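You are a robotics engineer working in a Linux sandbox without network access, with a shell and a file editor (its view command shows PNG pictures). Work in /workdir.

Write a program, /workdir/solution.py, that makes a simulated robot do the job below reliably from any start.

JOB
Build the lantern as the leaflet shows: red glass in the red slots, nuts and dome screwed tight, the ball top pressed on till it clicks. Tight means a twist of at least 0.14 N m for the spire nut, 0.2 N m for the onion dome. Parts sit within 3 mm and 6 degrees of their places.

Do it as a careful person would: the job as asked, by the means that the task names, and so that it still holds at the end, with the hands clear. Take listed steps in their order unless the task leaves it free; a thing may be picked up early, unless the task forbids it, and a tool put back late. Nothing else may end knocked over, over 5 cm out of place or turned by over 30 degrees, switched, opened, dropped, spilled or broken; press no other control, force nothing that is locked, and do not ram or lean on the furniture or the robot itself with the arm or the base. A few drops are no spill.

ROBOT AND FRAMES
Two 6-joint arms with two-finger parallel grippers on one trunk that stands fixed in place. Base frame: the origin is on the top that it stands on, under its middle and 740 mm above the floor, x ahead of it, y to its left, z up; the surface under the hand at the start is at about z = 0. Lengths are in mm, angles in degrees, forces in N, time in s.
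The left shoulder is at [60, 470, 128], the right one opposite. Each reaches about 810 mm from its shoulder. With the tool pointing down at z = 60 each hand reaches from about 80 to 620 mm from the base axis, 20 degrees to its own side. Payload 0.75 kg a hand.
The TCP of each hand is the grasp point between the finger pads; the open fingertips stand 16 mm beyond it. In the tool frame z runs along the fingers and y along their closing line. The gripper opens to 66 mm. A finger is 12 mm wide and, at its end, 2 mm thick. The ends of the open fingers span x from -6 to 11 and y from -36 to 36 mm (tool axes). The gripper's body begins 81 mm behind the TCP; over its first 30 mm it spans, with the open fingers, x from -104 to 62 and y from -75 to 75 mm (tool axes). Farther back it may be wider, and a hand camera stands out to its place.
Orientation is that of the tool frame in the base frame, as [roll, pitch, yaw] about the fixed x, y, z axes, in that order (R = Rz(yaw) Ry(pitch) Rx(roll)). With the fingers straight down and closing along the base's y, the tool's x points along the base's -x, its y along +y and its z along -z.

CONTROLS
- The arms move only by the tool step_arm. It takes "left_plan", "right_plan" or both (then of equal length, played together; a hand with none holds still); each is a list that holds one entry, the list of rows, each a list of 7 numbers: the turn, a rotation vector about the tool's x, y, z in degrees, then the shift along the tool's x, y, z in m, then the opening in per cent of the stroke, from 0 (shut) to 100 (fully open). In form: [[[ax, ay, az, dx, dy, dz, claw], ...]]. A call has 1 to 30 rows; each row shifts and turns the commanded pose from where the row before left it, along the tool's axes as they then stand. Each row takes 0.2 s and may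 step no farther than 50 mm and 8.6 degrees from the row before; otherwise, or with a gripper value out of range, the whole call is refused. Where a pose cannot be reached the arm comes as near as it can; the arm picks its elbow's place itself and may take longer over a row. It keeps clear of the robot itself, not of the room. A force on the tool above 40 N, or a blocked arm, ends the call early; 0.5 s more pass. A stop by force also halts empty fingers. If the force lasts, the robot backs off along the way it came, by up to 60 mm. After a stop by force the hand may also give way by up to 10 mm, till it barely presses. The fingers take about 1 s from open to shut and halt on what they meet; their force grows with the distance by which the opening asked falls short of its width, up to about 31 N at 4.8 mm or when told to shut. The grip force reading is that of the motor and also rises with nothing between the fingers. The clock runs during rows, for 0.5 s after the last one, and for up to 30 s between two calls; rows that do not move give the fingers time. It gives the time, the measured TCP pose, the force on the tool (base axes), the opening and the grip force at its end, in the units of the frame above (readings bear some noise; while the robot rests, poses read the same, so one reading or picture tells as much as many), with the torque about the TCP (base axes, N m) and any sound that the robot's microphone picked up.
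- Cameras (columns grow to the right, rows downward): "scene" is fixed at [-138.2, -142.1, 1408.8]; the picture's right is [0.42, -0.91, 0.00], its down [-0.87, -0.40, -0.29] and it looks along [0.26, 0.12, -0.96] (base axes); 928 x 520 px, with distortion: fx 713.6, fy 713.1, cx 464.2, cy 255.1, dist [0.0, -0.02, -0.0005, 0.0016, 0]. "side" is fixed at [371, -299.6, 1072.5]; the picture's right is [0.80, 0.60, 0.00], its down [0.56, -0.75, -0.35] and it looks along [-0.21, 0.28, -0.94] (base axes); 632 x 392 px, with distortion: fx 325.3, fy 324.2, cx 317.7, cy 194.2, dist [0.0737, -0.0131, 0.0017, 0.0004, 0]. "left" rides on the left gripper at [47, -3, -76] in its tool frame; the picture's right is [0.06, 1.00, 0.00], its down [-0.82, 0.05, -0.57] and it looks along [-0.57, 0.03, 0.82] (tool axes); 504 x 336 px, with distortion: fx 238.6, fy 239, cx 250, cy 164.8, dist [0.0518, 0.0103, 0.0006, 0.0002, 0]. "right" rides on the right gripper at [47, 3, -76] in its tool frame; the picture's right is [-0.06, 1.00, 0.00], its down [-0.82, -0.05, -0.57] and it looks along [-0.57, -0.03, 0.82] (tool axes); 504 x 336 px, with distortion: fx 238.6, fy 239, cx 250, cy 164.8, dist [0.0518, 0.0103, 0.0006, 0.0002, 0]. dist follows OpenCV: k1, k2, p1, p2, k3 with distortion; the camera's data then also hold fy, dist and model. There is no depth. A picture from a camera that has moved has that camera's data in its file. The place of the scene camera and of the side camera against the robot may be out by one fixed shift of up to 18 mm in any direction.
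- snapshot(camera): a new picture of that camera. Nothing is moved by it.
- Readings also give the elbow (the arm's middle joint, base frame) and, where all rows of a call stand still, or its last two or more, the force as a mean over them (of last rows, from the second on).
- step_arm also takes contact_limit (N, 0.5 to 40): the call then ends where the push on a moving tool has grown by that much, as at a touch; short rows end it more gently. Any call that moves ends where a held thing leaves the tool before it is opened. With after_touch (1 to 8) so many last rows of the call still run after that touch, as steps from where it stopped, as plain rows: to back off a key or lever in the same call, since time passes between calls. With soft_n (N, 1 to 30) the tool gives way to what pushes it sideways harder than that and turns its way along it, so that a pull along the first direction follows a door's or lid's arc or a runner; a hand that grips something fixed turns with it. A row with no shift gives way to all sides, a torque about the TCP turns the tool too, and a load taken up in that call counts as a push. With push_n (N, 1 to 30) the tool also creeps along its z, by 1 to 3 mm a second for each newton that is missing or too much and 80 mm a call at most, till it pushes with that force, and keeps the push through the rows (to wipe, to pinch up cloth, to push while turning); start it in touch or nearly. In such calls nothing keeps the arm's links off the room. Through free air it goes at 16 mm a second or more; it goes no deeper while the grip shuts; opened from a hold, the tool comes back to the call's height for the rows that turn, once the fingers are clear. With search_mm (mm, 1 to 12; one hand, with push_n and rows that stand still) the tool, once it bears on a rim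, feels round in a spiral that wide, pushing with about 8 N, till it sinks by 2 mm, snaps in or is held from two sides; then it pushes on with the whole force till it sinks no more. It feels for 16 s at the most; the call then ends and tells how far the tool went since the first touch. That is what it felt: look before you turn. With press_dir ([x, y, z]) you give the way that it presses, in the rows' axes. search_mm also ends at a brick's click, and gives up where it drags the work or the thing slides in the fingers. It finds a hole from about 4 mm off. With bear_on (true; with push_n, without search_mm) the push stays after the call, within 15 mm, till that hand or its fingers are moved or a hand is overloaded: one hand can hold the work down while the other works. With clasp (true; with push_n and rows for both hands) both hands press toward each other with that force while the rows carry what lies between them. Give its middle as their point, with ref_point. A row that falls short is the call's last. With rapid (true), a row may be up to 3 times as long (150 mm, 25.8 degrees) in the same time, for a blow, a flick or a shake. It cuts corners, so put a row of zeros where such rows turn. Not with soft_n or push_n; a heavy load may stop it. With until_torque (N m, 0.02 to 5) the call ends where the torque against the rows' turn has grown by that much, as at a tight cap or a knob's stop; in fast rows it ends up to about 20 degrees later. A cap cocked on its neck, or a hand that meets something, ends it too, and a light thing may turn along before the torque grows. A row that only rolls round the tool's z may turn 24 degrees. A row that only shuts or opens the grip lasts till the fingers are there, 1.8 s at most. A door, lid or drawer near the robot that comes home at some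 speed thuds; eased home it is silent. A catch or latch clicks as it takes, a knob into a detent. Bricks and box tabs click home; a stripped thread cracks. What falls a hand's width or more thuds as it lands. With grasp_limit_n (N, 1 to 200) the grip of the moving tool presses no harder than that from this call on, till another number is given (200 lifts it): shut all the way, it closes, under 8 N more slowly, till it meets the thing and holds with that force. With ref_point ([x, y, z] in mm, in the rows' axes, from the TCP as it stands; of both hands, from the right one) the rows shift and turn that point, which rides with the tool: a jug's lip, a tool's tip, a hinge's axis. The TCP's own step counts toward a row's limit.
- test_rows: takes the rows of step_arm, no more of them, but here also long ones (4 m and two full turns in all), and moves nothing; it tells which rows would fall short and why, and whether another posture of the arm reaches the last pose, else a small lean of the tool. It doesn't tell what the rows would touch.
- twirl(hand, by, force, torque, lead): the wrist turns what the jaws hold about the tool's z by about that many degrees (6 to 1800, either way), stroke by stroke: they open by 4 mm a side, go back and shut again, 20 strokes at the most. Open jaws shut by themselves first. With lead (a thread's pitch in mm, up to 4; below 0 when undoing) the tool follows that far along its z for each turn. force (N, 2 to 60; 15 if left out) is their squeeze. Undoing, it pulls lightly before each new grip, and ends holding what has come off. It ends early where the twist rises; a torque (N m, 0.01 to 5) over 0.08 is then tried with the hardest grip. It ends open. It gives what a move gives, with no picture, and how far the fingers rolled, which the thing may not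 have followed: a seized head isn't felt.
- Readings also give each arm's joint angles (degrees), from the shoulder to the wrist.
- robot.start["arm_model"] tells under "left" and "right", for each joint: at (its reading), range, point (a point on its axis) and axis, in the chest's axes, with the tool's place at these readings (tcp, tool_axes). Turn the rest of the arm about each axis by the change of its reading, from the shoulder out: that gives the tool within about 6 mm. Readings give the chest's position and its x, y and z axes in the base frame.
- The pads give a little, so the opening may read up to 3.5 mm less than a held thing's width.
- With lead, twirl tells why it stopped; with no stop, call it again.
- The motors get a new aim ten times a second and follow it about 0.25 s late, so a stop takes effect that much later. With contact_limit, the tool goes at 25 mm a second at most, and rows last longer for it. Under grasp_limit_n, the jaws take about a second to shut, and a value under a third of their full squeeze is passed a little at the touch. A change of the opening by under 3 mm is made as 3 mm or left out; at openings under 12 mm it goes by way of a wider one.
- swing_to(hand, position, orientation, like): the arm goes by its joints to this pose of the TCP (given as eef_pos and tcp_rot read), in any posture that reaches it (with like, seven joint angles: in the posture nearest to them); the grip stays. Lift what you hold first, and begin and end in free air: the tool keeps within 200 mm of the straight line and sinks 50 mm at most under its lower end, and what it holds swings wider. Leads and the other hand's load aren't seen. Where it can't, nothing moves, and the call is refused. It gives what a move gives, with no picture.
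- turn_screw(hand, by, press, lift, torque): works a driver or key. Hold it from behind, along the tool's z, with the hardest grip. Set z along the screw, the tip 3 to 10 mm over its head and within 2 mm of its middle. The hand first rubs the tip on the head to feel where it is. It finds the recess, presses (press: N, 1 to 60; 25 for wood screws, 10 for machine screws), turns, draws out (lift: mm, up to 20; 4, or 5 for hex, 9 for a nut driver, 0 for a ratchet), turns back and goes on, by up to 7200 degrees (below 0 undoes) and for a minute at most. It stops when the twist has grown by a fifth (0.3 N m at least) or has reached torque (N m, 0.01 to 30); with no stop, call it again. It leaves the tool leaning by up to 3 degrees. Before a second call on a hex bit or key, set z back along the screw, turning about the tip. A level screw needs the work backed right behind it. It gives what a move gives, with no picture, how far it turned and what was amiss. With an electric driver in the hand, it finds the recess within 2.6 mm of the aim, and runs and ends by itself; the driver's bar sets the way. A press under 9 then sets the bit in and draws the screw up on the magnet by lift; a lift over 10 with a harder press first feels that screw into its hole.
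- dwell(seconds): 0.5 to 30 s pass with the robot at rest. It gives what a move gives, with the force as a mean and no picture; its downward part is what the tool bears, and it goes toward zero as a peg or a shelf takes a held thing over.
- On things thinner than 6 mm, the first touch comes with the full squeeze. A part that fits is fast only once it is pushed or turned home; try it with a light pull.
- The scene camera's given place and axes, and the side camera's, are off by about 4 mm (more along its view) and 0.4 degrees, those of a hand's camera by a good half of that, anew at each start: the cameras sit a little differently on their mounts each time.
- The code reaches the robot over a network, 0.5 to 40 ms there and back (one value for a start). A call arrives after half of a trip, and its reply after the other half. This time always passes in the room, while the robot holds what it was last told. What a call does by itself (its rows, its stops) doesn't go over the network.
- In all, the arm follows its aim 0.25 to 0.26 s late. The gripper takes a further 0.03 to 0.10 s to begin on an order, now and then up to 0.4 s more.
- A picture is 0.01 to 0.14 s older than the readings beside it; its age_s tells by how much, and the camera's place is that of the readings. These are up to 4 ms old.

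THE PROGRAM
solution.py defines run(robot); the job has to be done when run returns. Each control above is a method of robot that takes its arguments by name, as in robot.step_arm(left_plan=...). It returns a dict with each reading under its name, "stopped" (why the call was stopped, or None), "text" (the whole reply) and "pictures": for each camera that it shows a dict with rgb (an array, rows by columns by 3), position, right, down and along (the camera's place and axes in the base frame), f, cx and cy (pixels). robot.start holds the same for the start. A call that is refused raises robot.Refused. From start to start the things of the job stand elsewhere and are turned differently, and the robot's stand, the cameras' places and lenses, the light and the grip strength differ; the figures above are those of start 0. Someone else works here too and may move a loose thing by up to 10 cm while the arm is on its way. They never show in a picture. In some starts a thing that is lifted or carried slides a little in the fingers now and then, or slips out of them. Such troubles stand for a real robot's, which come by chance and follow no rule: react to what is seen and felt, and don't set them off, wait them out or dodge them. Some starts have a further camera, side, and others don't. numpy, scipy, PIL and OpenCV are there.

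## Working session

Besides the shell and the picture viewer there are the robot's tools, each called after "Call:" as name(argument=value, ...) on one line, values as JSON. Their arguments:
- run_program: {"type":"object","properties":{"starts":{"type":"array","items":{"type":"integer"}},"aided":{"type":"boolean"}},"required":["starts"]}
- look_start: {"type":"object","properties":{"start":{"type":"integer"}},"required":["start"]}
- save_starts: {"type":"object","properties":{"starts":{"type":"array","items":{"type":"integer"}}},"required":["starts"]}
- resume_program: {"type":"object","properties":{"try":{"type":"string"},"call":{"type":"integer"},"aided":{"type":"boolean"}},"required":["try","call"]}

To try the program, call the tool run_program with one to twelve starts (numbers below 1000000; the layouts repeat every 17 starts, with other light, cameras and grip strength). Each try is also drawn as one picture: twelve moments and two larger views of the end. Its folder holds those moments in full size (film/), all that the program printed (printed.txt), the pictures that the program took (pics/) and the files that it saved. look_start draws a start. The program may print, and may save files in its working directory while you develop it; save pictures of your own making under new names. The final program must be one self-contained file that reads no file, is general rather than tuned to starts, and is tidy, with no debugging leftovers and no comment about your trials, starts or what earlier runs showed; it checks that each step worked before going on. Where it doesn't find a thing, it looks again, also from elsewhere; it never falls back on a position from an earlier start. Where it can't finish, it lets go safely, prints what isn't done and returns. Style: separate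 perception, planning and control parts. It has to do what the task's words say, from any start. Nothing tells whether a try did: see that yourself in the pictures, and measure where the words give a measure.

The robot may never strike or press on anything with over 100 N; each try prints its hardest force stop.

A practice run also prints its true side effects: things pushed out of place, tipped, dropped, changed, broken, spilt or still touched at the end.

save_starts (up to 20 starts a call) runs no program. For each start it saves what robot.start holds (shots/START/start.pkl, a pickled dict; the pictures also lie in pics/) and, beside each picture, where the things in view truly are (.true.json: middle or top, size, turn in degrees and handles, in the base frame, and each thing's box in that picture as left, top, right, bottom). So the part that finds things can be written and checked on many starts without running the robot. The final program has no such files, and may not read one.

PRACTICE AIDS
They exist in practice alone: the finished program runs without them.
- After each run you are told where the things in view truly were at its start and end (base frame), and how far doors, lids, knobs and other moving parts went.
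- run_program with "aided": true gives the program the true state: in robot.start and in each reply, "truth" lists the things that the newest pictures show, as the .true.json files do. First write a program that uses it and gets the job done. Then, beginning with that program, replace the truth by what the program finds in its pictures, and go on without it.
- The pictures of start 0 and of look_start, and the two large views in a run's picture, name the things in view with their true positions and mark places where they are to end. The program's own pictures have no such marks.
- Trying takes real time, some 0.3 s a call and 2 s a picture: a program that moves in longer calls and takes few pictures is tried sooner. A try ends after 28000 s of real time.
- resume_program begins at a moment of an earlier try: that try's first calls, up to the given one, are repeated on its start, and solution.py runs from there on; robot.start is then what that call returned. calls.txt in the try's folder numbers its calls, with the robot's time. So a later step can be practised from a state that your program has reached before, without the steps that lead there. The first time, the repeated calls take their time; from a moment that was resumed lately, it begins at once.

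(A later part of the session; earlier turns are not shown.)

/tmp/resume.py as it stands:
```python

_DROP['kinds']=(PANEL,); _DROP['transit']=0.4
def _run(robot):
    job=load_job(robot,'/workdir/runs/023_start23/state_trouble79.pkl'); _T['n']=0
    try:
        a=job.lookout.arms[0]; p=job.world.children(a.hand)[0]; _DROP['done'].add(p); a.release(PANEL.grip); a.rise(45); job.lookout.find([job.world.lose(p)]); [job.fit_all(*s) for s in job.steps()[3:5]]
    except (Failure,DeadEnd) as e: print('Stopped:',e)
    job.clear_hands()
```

```bash
cd /workdir && cat src/i_handling.py src/j_fastening.py
```

```text
# ======================================================================================
# Skills: handling
# ======================================================================================

class Missing(Failure):
    """A thing is not where it was believed to be."""

    def __init__(self, thing, where):
        super().__init__(f"the {thing.kind.name} is not {where}")
        self.thing = thing


class Handler:
    """Takes parts and fits them, checking each stage."""

    def __init__(self, lookout):
        self.lookout, self.world = lookout, lookout.world
        self.watcher, self.watched_from = None, []

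    def arm_of(self, hand):
        return next(arm for arm in self.lookout.arms if arm.hand is hand)

    def observe_host(self, view, host, without=()):
        """Measures the rack or the lantern that a part stands on or is to go on."""
        for root in [thing for thing in self.world.things if thing.parent is None and thing in lineage(host)]:
            moves = [level_spread(self.world.pose(root), shift, yaw, 0, 0) for shift, yaw in ((0.15, 0.08), (3, 3))]
            tops = [t for t in self.world.present(without) if t.kind in (ROOF, DOME) and root in lineage(t)]
            for top in tops:
                self.world.loosen(top, (0.1, 0.1, 0, 0, 0, 0.05))
            matches = [self.lookout.observe(view, thing, *moves, mover=root) for thing in [root, *tops]]
            if root.kind is BASE and max(matches) < 0.35 and any(self.world.shows(view, t) for t in [root, *tops]):
                raise Missing(root, "where it was")

    def observe_loose(self, view, part):
        """Measures a part that is about to be taken."""
        self.observe_host(view, part.parent)
        T = self.world.pose(part)
        spreads = [level_spread(T, 0.7, 1.0, 0.1, 0.3)]
        if not isinstance(part.parent, Thing):
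            spreads.append(level_spread(T, 5, 5, 3, 3) if part.parent else level_spread(T, 5, 12, 0.1, 0.3))
        if not self.lookout.observe(view, part, *spreads):
            raise Missing(part, "where it was")

    @staticmethod
    def grip_spread(part, sigmas):
        """The covariance of a held part that may shift and turn about the grip, with sigmas in the tool's axes.

        The pads leave a flat part less freedom than a round one, and the roof can turn between them.
        """
        freedom = {PANEL: (1, 1, 1, 0.3, 0.6, 1), ROOF: (1, 1, 1, 1, 1, 6)}.get(part.kind, 1)
        about = adjoint(pose((0, 0, part.grip.height), part.rest[:3, :3].T))
        return about @ np.diag(np.square(np.multiply(sigmas, freedom))) @ about.T

    def attach(self, part, hand):
        """Notes a part as held: the fingers have centred it and lined it up."""
        T = self.world.relative(part, hand)
        grip_point, z, y = carry(T, (0, 0, part.grip.height)), unit(T[:3, 2] * (1, 0, 1)), np.array([0, 1.0, 0])
        lined_up = pose(grip_point * (1, 0, 1), np.array([np.cross(y, z), y, z]).T)
        yaw = heading(T[:3, 0] @ lined_up[:3, :3])
        T = lined_up @ planar(0, 0, yaw - wrap(yaw, 90) * (part.kind is PANEL), -part.grip.height)
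        self.world.put(part, hand, T, np.zeros(6))
        self.world.loosen(part, self.grip_spread(part, (0.7, 0.3, 0.7, 0.5, 1.0, 0.3)))

    @staticmethod
    def holds(arm, grip):
        return arm.opening == 0 and max(grip.width - 4, 0.3) < arm.hand.width < grip.width + min(3, 0.25 * grip.width)

    def check_width(self, arm, part):
        if not self.holds(arm, part.grip):
            raise Missing(part, f"in the {arm.side} hand")

    def take(self, arm, part, move):
        """Takes a part from where it rests, or from the other hand."""
        way = part.place.way(self.world) if part.place else [-35 * DOWN]
        pad = carry(inverse(move.hold), (0, 0, move.grip.height))
        arm.sounds = ""
        arm.hand.failed_grasps.append(self.world.pose(part) @ move.hold)
        arm.travel(lifted(self.world.pose(part) @ move.hold, HOVER), move.grip.opening)
        self.observe_loose(arm.view(), part)
        arm.settle(self.world.pose(part) @ move.hold, pad, (18, 8))
        self.observe_loose(arm.view(), part)
        if not arm.settle(self.world.pose(part) @ move.hold, pad, (4, 0.5), (1.0, 1.2, 2.0)):
            raise Failure(f"the {arm.side} hand doesn't get down to the {part.kind.name}")
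        if carry(self.world.pose(part), (0, 0, move.grip.height))[2] < 4:
            arm.lower(lifted(self.world.pose(part) @ move.hold, -3), pad)
        width = arm.grip(0)
        trace("gripped", part.kind.name, width, arm.reply[arm.side + "_grip_force"], arm.reply[arm.side + "_force"])
        if not self.holds(arm, move.grip):
            raise Missing(part, f"between the {arm.side} fingers")
        arm.hand.failed_grasps.pop()
        giver, old_grip, part.grip = part.parent, part.grip, move.grip
        self.attach(part, arm.hand)
        if isinstance(giver, Hand):
            self.withdraw(self.arm_of(giver), old_grip)
            self.lookout.use(arm)
        else:
            arm.shift(way)
        trace("lifted", arm.hand.width, self.world.pose(part)[:3, 3])
        self.check_width(arm, part)

    def offer(self, arm, part, move):
        """Holds a part upright in the air, for the other hand to take."""
        arm.travel(move.seat @ move.hold)
        self.check_width(arm, part)
        self.lookout.observe(arm.view(), part, *self.slides(part))
        trace("offered", self.world.pose(part)[:3, 3], self.world.pose(part)[:3, 2], arm.hand.q)
        part.place = move.place

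    @staticmethod
    def withdraw(arm, grip):
        arm.release(grip)
        arm.shift([-HOVER * arm.tool[:3, 2]])

    def slides(self, part):
        """The covariances of a small and of a big slide of a held part."""
        return [self.grip_spread(part, (0.4, 0.05, 0.7, 0.1, 1.2, 0.08)), self.grip_spread(part, (2.5, 0.1, 4, 0.3, 6, 0.4))]

    def check_held(self, arm, part, host):
        """Measures how a part sits in the fingers, and the host that it is to go on."""
        self.check_width(arm, part)
        slides = self.slides(part)
        if self.watcher:
            view, afresh = self.watcher.view(), self.grip_spread(part, (0.4, 0.4, 0.4, 0.8, 0.8, 0))
            self.observe_host(view, host)
            if self.lookout.observe(view, part, *[slide + afresh for slide in slides]):
                slides = []
        view = arm.view()
        self.observe_host(view, host)
        seen = self.lookout.observe(view, part, *slides)
        trace("held", seen, arm.hand.width, self.world.x[part.index], "spread", self.world.spread(part, host))

    def watch(self, arm, part, place):
        """Has the other arm watch a part's entry, from a new side and across the way that the part can swing."""
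        point, swing = carry(place.pose(self.world), (0, 0, place.entry + 8)), unit(np.cross(arm.tool[:3, 1], DOWN))
        unlike = [point + swing - DOWN, point - swing - DOWN, *self.watched_from]
        self.watcher = self.lookout.post_watcher(arm, point, place.entry + 25, unlike)
        if self.watcher:
            self.watched_from.append(self.world.pose(self.watcher.hand.camera)[:3, 3])
        trace("watcher", self.watcher and self.watched_from[-1] - point, swing)

    def tool_for(self, arm, part, move, shift=(0, 0, 0)):
        """The tool pose that puts a held part on its seat, and the part's foot in the tool frame."""
        held = self.world.relative(part, arm.hand)
        return pose(shift) @ self.world.pose(move.place.host) @ move.seat @ inverse(held), held[:3, 3]

    def height_over(self, part, move):
        return (self.world.pose(part) - self.world.pose(move.place.host) @ move.seat)[2, 3]

    def align(self, arm, part, move, shift=(0, 0, 0)):
        """Holds a part just over the height where it starts to enter its place."""
        entry = move.place.entry
        arm.settle(*self.tool_for(arm, part, move, shift), [entry + 12])
        self.check_held(arm, part, move.place.host)
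        arm.settle(*self.tool_for(arm, part, move, shift), (entry + 8.5, entry + 5.5, entry + 3),
                   (0.6, 2.5, 0.4 if part.kind is ROOF else 1.5))

    def sink(self, arm, part, move, height, shift=(0, 0, 0), speed=20.0):
        """Commands a held part down to a height over its seat and tells which it has reached."""
        T, foot = self.tool_for(arm, part, move, shift)
        arm.lower(lifted(T, height), foot, speed)
        self.check_width(arm, part)
        trace("sink", height, "reached", self.height_over(part, move), arm.error(lifted(T, height), foot), arm.reply[arm.side + "_force"])
        return self.height_over(part, move)

    def bring(self, arm, part, move):
        """Carries a held part to its place and stops over it."""
        way = move.place.way(self.world)
        arm.travel(self.tool_for(arm, part, move, way[-1])[0], still=0)
        if len(way) > 1:
            arm.settle(*self.tool_for(arm, part, move, way[1]), (8, 4))
            self.check_held(arm, part, move.place.host)
            arm.settle(*self.tool_for(arm, part, move, way[1]), [2])

    def enter(self, arm, part, move, shift):
        """Lowers a held part onto its place; tells whether it went in rather than coming down on a rim."""
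        entry, stop = move.place.entry, move.place.stop
        self.align(arm, part, move, shift)
        inside = max(entry - 4, 0.55 * entry + 0.45 * stop)
        height = self.sink(arm, part, move, entry - 6, shift)
        if inside < height < (entry - 1.5 if part.kind.is_long else np.inf):
            height = self.sink(arm, part, move, entry - 10, shift)
        return height < inside

    def slide_home(self, arm, part, move):
        """Lowers a guided part to its stop, rocking it where it binds; tells whether it got there.

        Long parts fit loosely and settle the last bit by their weight.
        """
        stop, slack = move.place.stop, 0.4 * min(move.place.entry, 40) if part.kind.is_long else 1.5
        heights = np.arange(move.place.entry - 26, 4, -18)
        for radius in (1.5, 3.0):
            heights = heights[heights < self.height_over(part, move)]
            T, _ = self.tool_for(arm, part, move)
            if not len(heights) or arm.settle(T, np.zeros(3), heights):
                self.sink(arm, part, move, stop - (2 if part.kind.is_long else 4))
            if self.height_over(part, move) < stop + slack:
                return True
            middle = arm.command
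            arm.play([pose(polar(radius, 60 * k)) @ middle for k in range(7)] + [middle])
            trace("rocked", radius, self.height_over(part, move))
        self.check_held(arm, part, move.place.host)
        return self.height_over(part, move) < stop + slack + 1

    def insert(self, arm, part, move):
        """Puts a held part into its place and keeps hold of it; where it doesn't go in, it is lifted and aimed anew."""
        place, self.watcher, self.watched_from = move.place, None, []
        self.bring(arm, part, move)
        if place.host is None:
            self.align(arm, part, move)
            self.sink(arm, part, move, -2)
            return
        foot_unseen = abs(self.world.relative(part, arm.hand)[0, 3]) > 36
        for k, radius in enumerate((0, 0, 1.2, 1.2, 0, 1.8, 1.8, 2.4, 2.4)):
            if k % 3 == 1 or (k == 0 and foot_unseen):
                self.watch(arm, part, place)
            across = (-1) ** k * place.pose(self.world)[:3, 1] if part.kind is PANEL else polar(1, 137.5 * k)
            if self.enter(arm, part, move, radius * across) and self.slide_home(arm, part, move):
                return
            arm.rise(place.entry + 14 - self.height_over(part, move))
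        raise Failure(f"the {part.kind.name} doesn't go into its place")

    def note_placed(self, part, move):
        place, rest = move.place, move.place.rest
        if is_upright(rest):
            rest = planar(*rest[:2, 3], heading(move.seat[:, 0]), rest[2, 3] + place.stop)
        self.world.put(part, place.host, rest, (1, 1, 1.5, 0.7, 0.7, 0.5) if place.host else level_spread(rest, 2.5, 8))
        part.place = place

    def let_go(self, arm, part):
        arm.release(part.grip)
        arm.rise(HOVER)

    def set_down(self, arm, part):
        """Rests a held part on a free spot of the table and lets go of it."""
        T = plan_set_down(self.world, part, arm.hand)
        arm.travel(lifted(T, HOVER))
        arm.settle(T, np.zeros(3), (18, 8, 3, 0))
        self.world.put(part, None, self.world.pose(part), (2, 2, 2, 2, 2, 2))
        self.let_go(arm, part)

    def check_placed(self, arm, part):
        view = arm.view()
        self.observe_host(view, part.parent, [part])
        seen = self.lookout.observe(view, part)
        trace("placed", part.kind.name, seen, self.world.x[part.index])
        if not seen:
            raise Missing(part, "where it was put")

# ======================================================================================
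# Skills: fastening
# ======================================================================================

STROKE = 165.0


class Thread:
    """How a part is screwed on.

    stride: the turn between two checks of the twist near the seat. step: the turn between them when tightening.
    tight: the twist reading, in N m, that counts as tight, with a margin. plenty: the one at which tightening ends.
    aside: how far off the tool's axis the part is taken for tightening, as it creeps along the pads.
    """

    def __init__(self, stride, step, tight, plenty, aside):
        self.stride, self.step, self.tight, self.plenty, self.aside = stride, step, tight, plenty, aside


THREADS = {NUT: Thread(46, 8, 0.165, 0.24, 2.8), DOME: Thread(18, 4, 0.27, 0.33, 2.0)}


class Fastener:
    """Screws and presses parts home that sit at the start of their threads or pegs."""

    def __init__(self, handler):
        self.handler, self.lookout, self.world = handler, handler.lookout, handler.world

    def measure(self, arm, part):
        """The height of a part over its seat."""
        view = arm.view()
        self.handler.observe_host(view, part.parent, [part])
        if not self.lookout.observe(view, part, np.diag([0.1, 0.1, 1.0, 0.1, 0.1, 0]) ** 2):
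            raise Missing(part, "on the lantern")
        return (self.world.pose(part) - part.place.pose(self.world))[2, 3]

    def over(self, arm, part):
        """The upright tool pose that grips a part with the wrist turned as it is."""
        x, y, z = self.world.pose(part)[:3, 3]
        return planar(x, y, heading(-arm.tool[:, 0]), z) @ part.grip.pose()

    def regrip(self, arm, part, roll, aside=0.3):
        """Lets go, turns the wrist back and takes the part anew, with its axis this far off the tool's."""
        arm.release(part.grip)
        arm.roll(roll)
        height = self.measure(arm, part)
        arm.settle(self.over(arm, part) @ pose((-aside, 0, 0)), np.array([0, 0, 10.0]), [0.5], (1.0, 2.0, 3.0))
        arm.grip(0)
        self.handler.check_width(arm, part)
        trace("regrip", height, self.world.relative(part, arm.hand)[:3, 3])
        return height

    def run_down(self, arm, stride):
        """One stroke; tells whether it ended at a rising twist."""
        twists = []
        for angle in np.arange(STROKE, arm.hand.q[5] + 5, -stride)[::-1]:
            arm.roll(angle)
            twists.append(arm.twist)
            if arm.twist > 0.12:
                break
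        trace("run", np.array(twists), arm.hand.width)
        return max(twists, default=0) > 0.12

    def tighten(self, arm, thread):
        """Turns on in small steps, till the twist is plenty or the pads slip; tells the twist that was reached."""
        twists, axis = [], pose((thread.aside, 0, 0))
        arm.relax()
        arm.play(arm.led([arm.goal]))
        while len(twists) * thread.step < 64 and sum(twist > thread.plenty for twist in twists) < 2:
            arm.play([arm.command @ axis @ turn(2, thread.step) @ inverse(axis)])
            twists.append(arm.twist)
        trace("tighten", np.array(twists), arm.hand.width)
        return np.mean(sorted(twists)[-3:])

    def screw(self, arm, part):
        thread, tries = THREADS[part.kind], 0
        self.run_down(arm, thread.stride)
        for _ in range(16):
            height = self.regrip(arm, part, -STROKE)
            if self.run_down(arm, 165 if part.kind is NUT and height > 1.5 else thread.stride):
                self.regrip(arm, part, -30.0, thread.aside)
                if self.tighten(arm, thread) > thread.tight:
                    return
                tries += 1
                if tries == 4:
                    break
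        raise Failure(f"the {part.kind.name} doesn't get tight")

    @staticmethod
    def push_till_click(arm, forces):
        for force in [*forces, None]:
            if "snap" in arm.sounds or "click" in arm.sounds:
                return True
            if force:
                arm.push(force)
                trace("push", force, arm.sounds, arm.hand.width)
        return False

    def press(self, arm, part):
        """Presses the ball till it clicks: held at first, then with the fingertips on its top."""
        if self.push_till_click(arm, (13, 16)):
            return
        self.handler.let_go(arm, part)
        self.measure(arm, part)
        arm.grip(12.5)
        arm.settle(self.over(arm, part), np.array([0, 0, FINGERTIP]), (28, 22, 17.5), (0.8, 2.0, 3.0))
        clicked = self.push_till_click(arm, (16, 20, 25))
        arm.rise(10)
        if not clicked:
            raise Failure(f"the {part.kind.name} doesn't click")

    def fasten(self, arm, part, move):
        self.lookout.use(arm)
        if not self.handler.holds(arm, part.grip):
            arm.travel(lifted(self.world.pose(part) @ move.hold, HOVER), part.grip.opening)
            self.regrip(arm, part, arm.hand.q[5])
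        (self.press if part.kind is BALL else self.screw)(arm, part)
        self.handler.let_go(arm, part)
```

```bash
cd /workdir && ls runs | tail -30 && cat dev/tr.sh && cat dev/drop.py && cat dev/state.py && cat dev/mkresume.py && grep -h "gripped panel" runs/019_*/trace.txt runs/020_*/trace.txt | awk '{print $5}' | sort -n | uniq -c
```

```text
018_start19
018_start20
018_start21
018_start22
018_start23
018_start24
018_start25
018_start26
018_start27
018_start28
019_start19
019_start20
019_start21
019_start24
020_start17
020_start18
020_start19
020_start22
020_start23
020_start24
020_start25
020_start26
020_start27
020_start28
020_start29
020_start30
021_start23
022_start23
023_start23
024_start23
#!/bin/bash
grep -v "settle\|REPLY swing\|fit [0-9]* \(base\|roof\)\|CHECKPOINT\|PRINT Trouble\| held \| placed \|watcher\| lifted " runs/$1/trace.txt | cut -c1-${2:-200}

# ---- development: deliberate drops ----
_DROP={'kinds':(COLUMN,PANEL),'p':1.0,'transit':0.35,'done':set(),'rng':None}
_insert=Handler.insert
def _insert2(self,arm,part,move):
    D=_DROP
    if D['rng'] is None: D['rng']=np.random.default_rng(int(abs(self.world.pose(self.world.things[0])[:2,3].sum())*7)+globals().get('_SEED',0))
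    rng=D['rng']
    if part.kind in D['kinds'] and part not in D['done'] and (move.place.host is not None):
        D['done'].add(part)
        if rng.random()<D['p']:
            W=self.world
            if rng.random()<D['transit']:
                sp=Space(W,arm.hand,arm.hand.width); g=sp.joints(self.tool_for(arm,part,move,move.place.way(W)[-1])[0])
                path=g is not None and sp.path(arm.kinematics.joints(arm.tool),g)
                if path:
                    qs=[a+(b-a)*s for a,b in zip(path,path[1:]) for s in np.linspace(0,1,12)[1:]]
                    far=[k for k,q in enumerate(qs) if np.linalg.norm((arm.kinematics.forward(q)-W.pose(W.things[0]))[:2,3])>140]
                    if far:
                        k=far[rng.integers(len(far))]; arm.follow([path[0]]+[path[i] for i in range(1,k//11+1)]+[qs[k]])
                how='transit'
            else:
                d=polar(rng.uniform(2,9),rng.uniform(0,360),-rng.uniform(2,10)); arm.shift([d]); how='lift'
            arm.grip(arm.hand.width+14); arm.rise(30); arm.grip(0); trace('DROPPED',part.kind.name,how,W.pose(part)[:3,3])
            self.check_width(arm,part)
    return _insert(self,arm,part,move)
Handler.insert=_insert2
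_work=Job.work_on
def _work2(self,part,goal,others,done):
    try: _work(self,part,goal,others,done)
    except NoRoute: save_state(self.lookout,f"noroute{_T['n']}"); raise
Job.work_on=_work2


def save_state(L,name,**extra):
    W=L.world; nodes=[None]+list(W.hands.values())+W.things
    d=dict(x=W.x,P=W.P,things=[(t.kind.name,nodes.index(t.parent),t.rest,t.lost) for t in W.things],places=[t.place and (t.place.rest,t.place.entry,t.place.aside,t.place.stop) for t in W.things],walls=(W.far_wall,W.right_wall),
           qs=[(h.q,h.width) for h in W.hands.values()],cams=[h.camera.rest for h in W.hands.values()],kin=[h.kinematics.__dict__ for h in W.hands.values()],arms=[(a.command,a.opening,a.trim) for a in L.arms],extra=extra,n=_T['n'],fitted=[t.fitted for t in W.things])
    if 'job' in _T: d['reds']=(_T['job'].red_slots,[W.things.index(p) for p in _T['job'].red_panels])
    pickle.dump(d,open(f'state_{name}.pkl','wb')); trace('CHECKPOINT',name,'call',_T['n'])
def load_state(robot,path):
    d=pickle.load(open(path,'rb')); s=int(path.split('start')[1].split('/')[0].split('_')[0].split('.')[0])
    L=Lookout.__new__(Lookout); W=L.world=World(pickle.load(open(f'/workdir/shots/{s%17}/start.pkl','rb')))
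    kinds={k.name:k for k in globals().values() if isinstance(k,Kind)}
    for t in d['things']: W.add(kinds[t[0]])
    nodes=[None]+list(W.hands.values())+W.things
    for t,(_,p,r,l) in zip(W.things,d['things']): t.parent,t.rest,t.lost=nodes[p],r,l
    for t,p in zip(W.things,d.get('places',[])): t.place=p and Place(t.parent,*p)
    for t,f in zip(W.things,d.get('fitted',[])): t.fitted=f
    W.x,W.P=d['x'],d['P']; W.far_wall,W.right_wall=d['walls']
    for h,c,k in zip(W.hands.values(),d['cams'],d['kin']):
        h.camera.rest=c; h.kinematics.__dict__.update(k)
        if robot and 'left_eef_pos' in robot.start: h.read(robot.start)
    if not robot:
        for h,(q,w) in zip(W.hands.values(),d.get('qs',[])): h.q,h.width=q,w
    if not robot: robot=type('R',(),{'start':{'left_eef_pos':0}})
    L.arms=[Arm(robot,W,s) for s in('left','right')]
    for a,(c,o,t) in zip(L.arms,d['arms']): a.command,a.opening,a.trim=c,o,t
    if robot and 'left_eef_pos' not in robot.start: L.arms[0].note(robot.dwell(seconds=0.5))
    for a in L.arms: a.relax()
    _T['n']=d['n']; _T['L']=L
    return L,d['extra']
def load_job(robot,path):
    L,ex=load_state(robot,path); d=pickle.load(open(path,'rb')); W=L.world
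    J=Job.__new__(Job); J.lookout,J.world=L,W; J.handler=Handler(L); J.fastener=Fastener(J.handler); J.base,J.leaflet=W.things[:2]; J.racks=W.things[2:4]
    J.red_slots,J.red_panels=d['reds'][0],[W.things[i] for i in d['reds'][1]]; _T['job']=J
    return J
"""python3 dev/mkresume.py RUN STATE [python statements for the hook]: builds solution.py to go on from a checkpoint."""
import sys,pickle,subprocess
run,st=sys.argv[1:3]; path=f'/workdir/runs/{run}/state_{st}.pkl'
open('/tmp/resume.py','w').write(f'''
{sys.argv[3] if len(sys.argv)>3 else ""}
def _run(robot):
    job=load_job(robot,{path!r}); _T['n']=0
    try:
        {sys.argv[4] if len(sys.argv)>4 else "job.build()"}
    except (Failure,DeadEnd) as e: print('Stopped:',e)
    job.clear_hands()
''')
subprocess.run(['python3','dev/build.py','src/z_job.py','dev/state.py','dev/trace.py','dev/drop.py','/tmp/resume.py']); print('call',pickle.load(open(path,'rb'))['n'])
      5 1.20
     17 1.30
     41 1.40
     15 1.50
     20 1.60
      2 1.80
```

```bash
cd /workdir && ls runs/024_start23 | grep -v '^f0' | head -40; grep -n -E "DROPPED|TROUBLE|HUNTED|move |gripped|DONE|hunt |lifted" runs/024_start23/trace.txt | cut -c1-230 | tail -50
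```

```text
calls.txt
film
film.png
log.pkl
pics
printed.txt
solution.py
state_done10.pkl
state_done11.pkl
state_done9.pkl
state_end.pkl
state_trouble149.pkl
state_trouble232.pkl
state_trouble69.pkl
trace.txt
views.pkl
80:[85 868s] hunt panel 458.67 [419.75 176.62  30.41] [-0.03  0.88  0.48]
84:[91 882s] HUNTED panel 625.50 match 0.90 shares [None, None, None] [415.53 175.34  35.19] tilt 61.53 head 94.22 TRUE red glass panel [414.0, 169.0, 36.0] yaw 4.0 tilt 61 z [12.0, 59.0]
85:[91 882s] move panel left 5.04 tilt 75.00 grip 44 44.60 5 direct False [230.   0. 150.]
92:[99 896s] gripped panel 43.20 27.00 [4.7, -3.8, 7.9]
93:[100 898s] lifted 43.20 [419.76 133.02  43.39]
96:[102 904s] move panel right 3.65 tilt 10.00 grip 83 2.40 9 direct True [344.11 -23.83  16.67]
103:[110 914s] gripped panel 1.40 26.80 [6.9, 22.1, 5.8]
104:[114 924s] lifted 1.40 [230.5    1.22 146.51]
129:[135 944s] DONE 10 panel [344.03 -23.33  63.09] TRUE red glass panel [341.0, -29.0, 63.0] yaw -90.0 tilt 0 z [16.0, 110.0]
131:[135 944s] move panel left 3.58 tilt 0.00 grip 83 2.40 9 direct True [262.68  21.99  16.85]
140:[144 957s] gripped panel 1.40 26.90 [2.4, -1.6, 7.3]
141:[145 958s] lifted 1.40 [393.16 216.59  43.9 ]
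142:[149 962s] DROPPED panel lift [393.65 222.31  67.75]
144:[149 962s] TROUBLE the panel is not in the left hand [394.36 226.05 114.59] ['_insert2', 'check_width'] TRUE red glass panel [392.0, 243.0, 57.0] yaw -3.0 tilt 19 z [12.0, 102.0]
155:[165 982s] hunt panel 851.36 [397.1  251.14  53.84] [0.06 0.35 0.93]
159:[171 996s] HUNTED panel 771.03 match 0.87 shares [None, None, None] [393.52 249.65  57.12] tilt 19.55 head 86.36 TRUE red glass panel [392.0, 243.0, 57.0] yaw -3.0 tilt 19 z [12.0, 102.0]
160:[171 996s] move panel left 9.35 tilt 10.00 grip 83 2.40 9 direct True [262.69  21.98  16.88]
167:[180 1014s] gripped panel 2.30 26.80 [-4.0, 1.6, 5.4]
168:[181 1015s] lifted 1.70 [392.63 235.66  45.41]
218:[223 1054s] DONE 11 panel [264.62  19.9   62.66] TRUE red glass panel [261.0, 14.0, 63.0] yaw 30.0 tilt 4 z [16.0, 110.0]
220:[223 1054s] move panel left 5.49 tilt 0.00 grip 83 2.40 9 direct False [236.43 -24.76  16.93]
229:[232 1070s] gripped panel 0.00 18.60 [-1.8, 1.6, 2.9]
231:[232 1070s] TROUBLE the panel is not between the left fingers [369.58 261.27  58.55] ['take'] TRUE pierced brass panel [351.0, 305.0, 59.0] yaw -7.0 tilt 3 z [12.0, 106.0]
242:[248 1090s] hunt panel 242.12 [423.29 235.99  31.97] [ 0.4  -0.91  0.06]
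246:[254 1103s] HUNTED panel 169.86 match 0.28 shares [0.34, 0.25, None] [433.4  217.46  29.68] tilt 86.97 head -65.96 TRUE pierced brass panel [351.0, 305.0, 59.0] yaw -7.0 tilt 3 z [12.0, 106.0]
247:[254 1103s] hunt panel 550.54 [290.32 544.66  21.06] [ 1.   -0.08  0.05]
251:[260 1113s] HUNTED panel 542.03 match 0.30 shares [0.17, 0.26, 0.56] [259.92 591.95  21.66] tilt 90.78 head -179.62 TRUE pierced brass panel [331.0, 351.0, 59.0] yaw -7.0 tilt 3 z [12.0, 106.0]
252:[260 1113s] hunt panel 549.06 [218.86 550.99  16.71] [ 1. -0.  0.]
256:[266 1126s] HUNTED panel 399.67 match 0.29 shares [0.65, 0.7, 0.34] [231.34 583.78  13.72] tilt 94.82 head 0.64 TRUE pierced brass panel [331.0, 351.0, 59.0] yaw -7.0 tilt 3 z [12.0, 106.0]
273:[299 1169s] hunt panel -54.81 [372.71 163.87  23.44] [ 0.4  -0.92  0.  ]
274:[299 1169s] hunt panel -13.29 [705.96 394.14  26.72] [-0.45 -0.84  0.31]
275:[299 1169s] hunt panel -13.55 [709.64 431.53  24.04] [-0.34 -0.91  0.24]
281:[306 1199s] hunt panel 259.02 [423.   235.8   32.06] [ 0.41 -0.91  0.04]
285:[312 1212s] HUNTED panel 182.83 match 0.35 shares [0.34, 0.24, None] [419.96 246.37  25.7 ] tilt 88.56 head 113.80 TRUE pierced brass panel [351.0, 305.0, 59.0] yaw -7.0 tilt 3 z [12.0, 106.0]
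286:[312 1212s] hunt panel 552.51 [242.58 547.75  18.51] [ 1.   -0.03  0.02]
290:[318 1222s] HUNTED panel 629.94 match 0.49 shares [0.17, 0.16, 0.6] [270.99 592.19  24.37] tilt 88.81 head -179.47 TRUE pierced brass panel [331.0, 351.0, 59.0] yaw -7.0 tilt 3 z [12.0, 106.0]
291:[318 1222s] hunt panel 551.79 [233.87 548.16  18.41] [ 1.   -0.04  0.03]
295:[324 1234s] HUNTED panel 640.82 match 0.40 shares [0.15, 0.16, 0.6] [265.79 592.56  23.74] tilt 89.71 head -179.49 TRUE pierced brass panel [331.0, 351.0, 59.0] yaw -7.0 tilt 3 z [12.0, 106.0]
312:[357 1277s] hunt panel -80.66 [417.37 199.95  33.9 ] [-0.   -0.94  0.34]
313:[357 1277s] hunt panel 36.64 [709.77 474.43  24.67] [-0.33 -0.91  0.24]
314:[357 1277s] hunt panel 33.76 [711.6  490.82  23.74] [-0.29 -0.93  0.22]
320:[364 1306s] hunt panel 237.78 [413.13 258.93  31.13] [ 0.39 -0.91  0.12]
324:[370 1319s] HUNTED panel 193.37 match 0.00 shares [None, None, None] [407.13 261.27  31.34] tilt 87.09 head 114.67 TRUE pierced brass panel [351.0, 305.0, 59.0] yaw -7.0 tilt 3 z [12.0, 106.0]
325:[370 1319s] hunt panel 551.14 [339.29 545.59  20.35] [ 0.97 -0.21  0.14]
329:[376 1329s] HUNTED panel 412.39 match 0.30 shares [0.19, 0.28, 0.44] [304.8  592.45  18.57] tilt 93.65 head 0.80 TRUE pierced brass panel [331.0, 351.0, 59.0] yaw -7.0 tilt 3 z [12.0, 106.0]
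330:[376 1329s] hunt panel 548.50 [352.05 548.1   18.53] [ 0.98 -0.15  0.1 ]
334:[382 1339s] HUNTED panel 519.52 match 0.33 shares [0.6, 0.48, 0.66] [360.12 583.92  44.72] tilt 89.36 head -179.58 TRUE pierced brass panel [331.0, 351.0, 59.0] yaw -7.0 tilt 3 z [12.0, 106.0]
351:[415 1381s] hunt panel -58.88 [363.93 219.66  39.6 ] [ 0.46 -0.88  0.12]
352:[415 1381s] hunt panel 13.59 [708.71 430.98  25.12] [-0.37 -0.89  0.26]
353:[415 1381s] hunt panel 10.02 [708.5  440.73  25.38] [-0.38 -0.88  0.27]
```

```bash
cd /workdir && ls runs/024_start23 | grep -E '^f0(17|18|19|20|21|22)' | tr '\n' ' '; sed -n 160,218p runs/024_start23/trace.txt | cut -c1-200 | grep -v "fit .* base" | head -50; cat dev/mont.py
```

```text
f0171_panel.jpg f0174_panel.jpg f0177_panel.jpg f0185_base.jpg f0185_panel.jpg f0188_base.jpg f0188_panel.jpg f0199_base.jpg f0199_panel.jpg f0200_base.jpg f0200_panel.jpg f0210_base.jpg f0210_panel.jpg f0211_base.jpg f0211_panel.jpg f0223_base.jpg f0223_panel.jpg f0226_panel.jpg f0226_panel_rack.jpg f0229_panel.jpg f0229_panel_rack.jpg [171 996s] move panel left 9.35 tilt 10.00 grip 83 2.40 9 direct True [262.69  21.98  16.88]
[174 1008s] fit 174 panel match 0.74 n 38 cost 0.56 d [ 0.12  0.33  0.16 -0.05 -0.27  0.13]
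[175 1010s] settle 18 [ 0.01  0.55  0.71 -0.13 -0.03  0.26] [0. 0. 0. 0. 0. 0.]
[176 1011s] settle 8 [-0.27  0.17  0.43 -0.29 -0.    0.23] [-0.   -0.38 -0.36  0.04  0.01 -0.16]
[177 1011s] fit 177 panel match 0.74 n 110 cost 0.39 d [ 0.07  0.32  0.16  0.12 -0.02  0.27]
[178 1012s] settle 4 [ 0.13 -0.31  1.28 -0.02 -0.25 -0.2 ] [-0.   -0.38 -0.36  0.04  0.01 -0.16]
[179 1013s] settle 0.50 [ 0.17 -0.5   0.23  0.15 -0.25 -0.11] [-0.09 -0.17 -1.    0.05  0.08 -0.04]
[180 1014s] gripped panel 2.30 26.80 [-4.0, 1.6, 5.4]
[181 1015s] lifted 1.70 [392.63 235.66  45.41]
[183 1020s] settle 8 [-0.33  0.76  1.27 -0.27 -0.06  0.05] [0. 0. 0. 0. 0. 0.]
[184 1020s] settle 4 [-0.15  0.3  -0.15 -0.18  0.   -0.08] [ 0.23 -0.53 -0.63  0.08  0.02 -0.03]
[185 1020s] fit 185 panel match 0.82 n 38 cost 19.56 d [-4.24  0.41  1.12  0.57  1.61 -0.28]
[185 1020s] held 0.82 1.40 [-4.12  0.48  1.01  0.45  1.62 -0.23] spread 0.97
[186 1022s] settle 2 [ 0.21  0.02 -0.21 -0.04 -0.05 -0.26] [ 0.23 -0.53 -0.63  0.08  0.02 -0.03]
[187 1023s] settle 22.00 [-2.07  0.77 -0.57  0.31  0.13 -0.17] [ 0.23 -0.53 -0.63  0.08  0.02 -0.03]
[188 1023s] fit 188 panel match 0.84 n 19 cost 3.61 d [-0.09 -0.04  0.32  0.21  0.01 -0.17]
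[188 1023s] held 0.84 1.70 [-4.19  0.55  1.3   0.57  1.63 -0.37] spread 1.22
[189 1024s] settle 18.50 [-1.84 -0.56  1.3   0.16  0.06 -0.09] [ 0.23 -0.53 -0.63  0.08  0.02 -0.03]
[190 1024s] settle 15.50 [-1.65 -1.05 -0.42  0.04  0.11 -0.26] [ 1.52 -0.14 -1.28  0.03 -0.    0.02]
[191 1025s] settle 13.00 [-0.34 -1.2  -0.12 -0.13  0.02 -0.33] [ 2.67  0.6  -1.07  0.02 -0.03  0.18]
[192 1026s] settle 12.60 [ 0.17 -1.28 -0.42 -0.23 -0.04 -0.05] [ 2.91  1.44 -1.01  0.06 -0.04  0.37]
[193 1027s] settle 12.20 [ 0.17 -0.88 -0.42 -0.22 -0.04 -0.05] [ 2.79  2.33 -0.81  0.13 -0.02  0.4 ]
[194 1027s] settle 11.80 [ 0.02 -0.56 -0.4  -0.4  -0.14 -0.11] [ 2.67  2.95 -0.6   0.19 -0.01  0.44]
[195 1028s] sink 4.00 reached 12.31 [ 0.37 -1.02  8.31 -0.67 -0.29  0.12] [-0.9, -4.4, 16.1]
[197 1036s] watcher [173.16 -99.73 184.85] [0.86 0.51 0.  ]
[198 1037s] settle 22.00 [-0.09 -0.66  2.12 -0.41 -0.16  0.22] [0. 0. 0. 0. 0. 0.]
[199 1037s] fit 199 panel match 0.62 n 31 cost 4.29 d [ 3.41  0.52  0.07  0.06 -1.61 -0.02]
[200 1037s] fit 200 panel match 0.93 n 19 cost 0.67 d [-0.05 -0.23  0.12  0.05  0.01  0.11]
[200 1037s] held 0.93 1.40 [-1.01  0.74  1.55  0.67  0.03 -0.27] spread 0.64
[201 1038s] settle 18.50 [-0.68  0.26  0.58 -0.04 -0.06 -0.09] [0. 0. 0. 0. 0. 0.]
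[202 1039s] settle 15.50 [-0.76 -0.03 -0.14 -0.05  0.17 -0.11] [ 0.48 -0.18 -0.29  0.01  0.02  0.05]
[203 1039s] settle 13.00 [-0.98  0.09  0.45  0.11  0.27  0.11] [ 1.01 -0.16 -0.22  0.02 -0.04  0.12]
[204 1040s] settle 12.60 [ 0.28 -1.53  0.05 -0.23  0.07  0.04] [ 1.7  -0.22 -0.45 -0.01 -0.12  0.05]
[205 1041s] settle 12.20 [ 0.22 -0.63  0.07 -0.21 -0.15 -0.09] [ 1.5   0.85 -0.47  0.06 -0.14  0.03]
[206 1042s] settle 11.80 [ 0.3  -0.51  0.07 -0.21 -0.14 -0.19] [ 1.35  1.29 -0.51  0.12 -0.09  0.08]
[207 1042s] sink 4.00 reached 12.70 [ 1.95 -2.56  8.7  -0.99 -0.59 -0.07] [3.7, -12.1, 20.0]
[209 1044s] settle 22.00 [-0.64 -0.2   1.57 -0.23  0.05  0.25] [0. 0. 0. 0. 0. 0.]
[210 1044s] fit 210 panel match 0.66 n 54 cost 0.88 d [-0.74 -0.02 -1.6  -0.02  1.82  0.07] LOOSE
[211 1044s] fit 211 panel match 0.81 n 21 cost 4.10 d [-0.54  0.32 -0.29  0.24 -0.24  0.2 ]
[211 1044s] held 0.81 1.40 [-2.06  1.09 -0.44  0.86  1.59 -0.03] spread 0.63
[212 1045s] settle 18.50 [ 0.75  0.2   1.63 -0.17  0.05  0.12] [0. 0. 0. 0. 0. 0.]
[213 1046s] settle 15.50 [ 3.58 -1.78  3.78 -0.58 -0.64 -0.03] [-0.52 -0.14 -0.81  0.05 -0.01 -0.07]
[214 1047s] settle 13.00 [ 4.1  -2.34  6.12 -0.97 -0.97  0.05] [-3.03  1.11 -2.7   0.23  0.18 -0.05]
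[215 1048s] settle 12.60 [ 3.43 -1.47  6.03 -0.98 -0.98  0.13] [-5.9   2.75 -5.76  0.52  0.47 -0.08]
[216 1048s] settle 12.20 [ 3.2  -1.32  5.84 -1.06 -1.03  0.11] [-8.    3.78 -8.78  0.81  0.76 -0.16]
[217 1049s] settle 11.80 [ 3.   -1.05  5.73 -0.97 -0.97 -0.07] [ -8.     4.7  -10.     1.13   1.07  -0.22]
[218 1050s] settle 11.40 [ 1.12  0.32  5.83 -0.79 -0.07  0.16] [ -8.     5.44 -10.     1.42   1.36  -0.18]
[219 1051s] sink 4.00 reached -0.95 [-3.14  2.55 -4.95  0.49  0.92 -0.1 ] [4.6, -8.4, 12.2]
[220 1052s] sink -2.00 reached -1.44 [-1.47  0.23  0.56  0.02  0.54 -0.14] [7.2, -14.9, 18.4]
[223 1054s] fit 223 panel match 0.67 n 66 cost 26.17 d [ 0.13 -4.39 -1.33 -1.92  0.02 -0.07]
import sys,cv2,numpy as np
def mont(ims,cols,scale=1.0,out='/tmp/a.png'):
    ims=[np.dstack([i]*3) if i.ndim==2 else i for i in ims]
    ims=[cv2.resize(i,None,fx=scale,fy=scale,interpolation=cv2.INTER_CUBIC if scale>1 else cv2.INTER_AREA) for i in ims]
    h=max(i.shape[0] for i in ims);w=max(i.shape[1] for i in ims)
    rows=-(-len(ims)//cols)
    M=np.zeros((rows*h,cols*w,3),np.uint8)
    for k,i in enumerate(ims):
        M[k//cols*h:k//cols*h+i.shape[0],k%cols*w:k%cols*w+i.shape[1]]=i
    cv2.imwrite(out,M)
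if __name__=='__main__':
    ims=[]
    for f in sys.argv[3:]:
        i=cv2.imread(f); cv2.putText(i,f.split('/')[-1][:-4],(3,12),0,0.4,(0,255,0),1); ims.append(i)
    mont(ims,int(sys.argv[1]),float(sys.argv[2]))
```

```bash
cd /workdir/runs/024_start23 && python3 ../../dev/mont.py 3 0.55 f0171_panel.jpg f0174_panel.jpg f0177_panel.jpg f0185_panel.jpg f0188_panel.jpg f0199_panel.jpg f0210_panel.jpg f0223_panel.jpg f0229_panel.jpg
```

```text
(no output)
```

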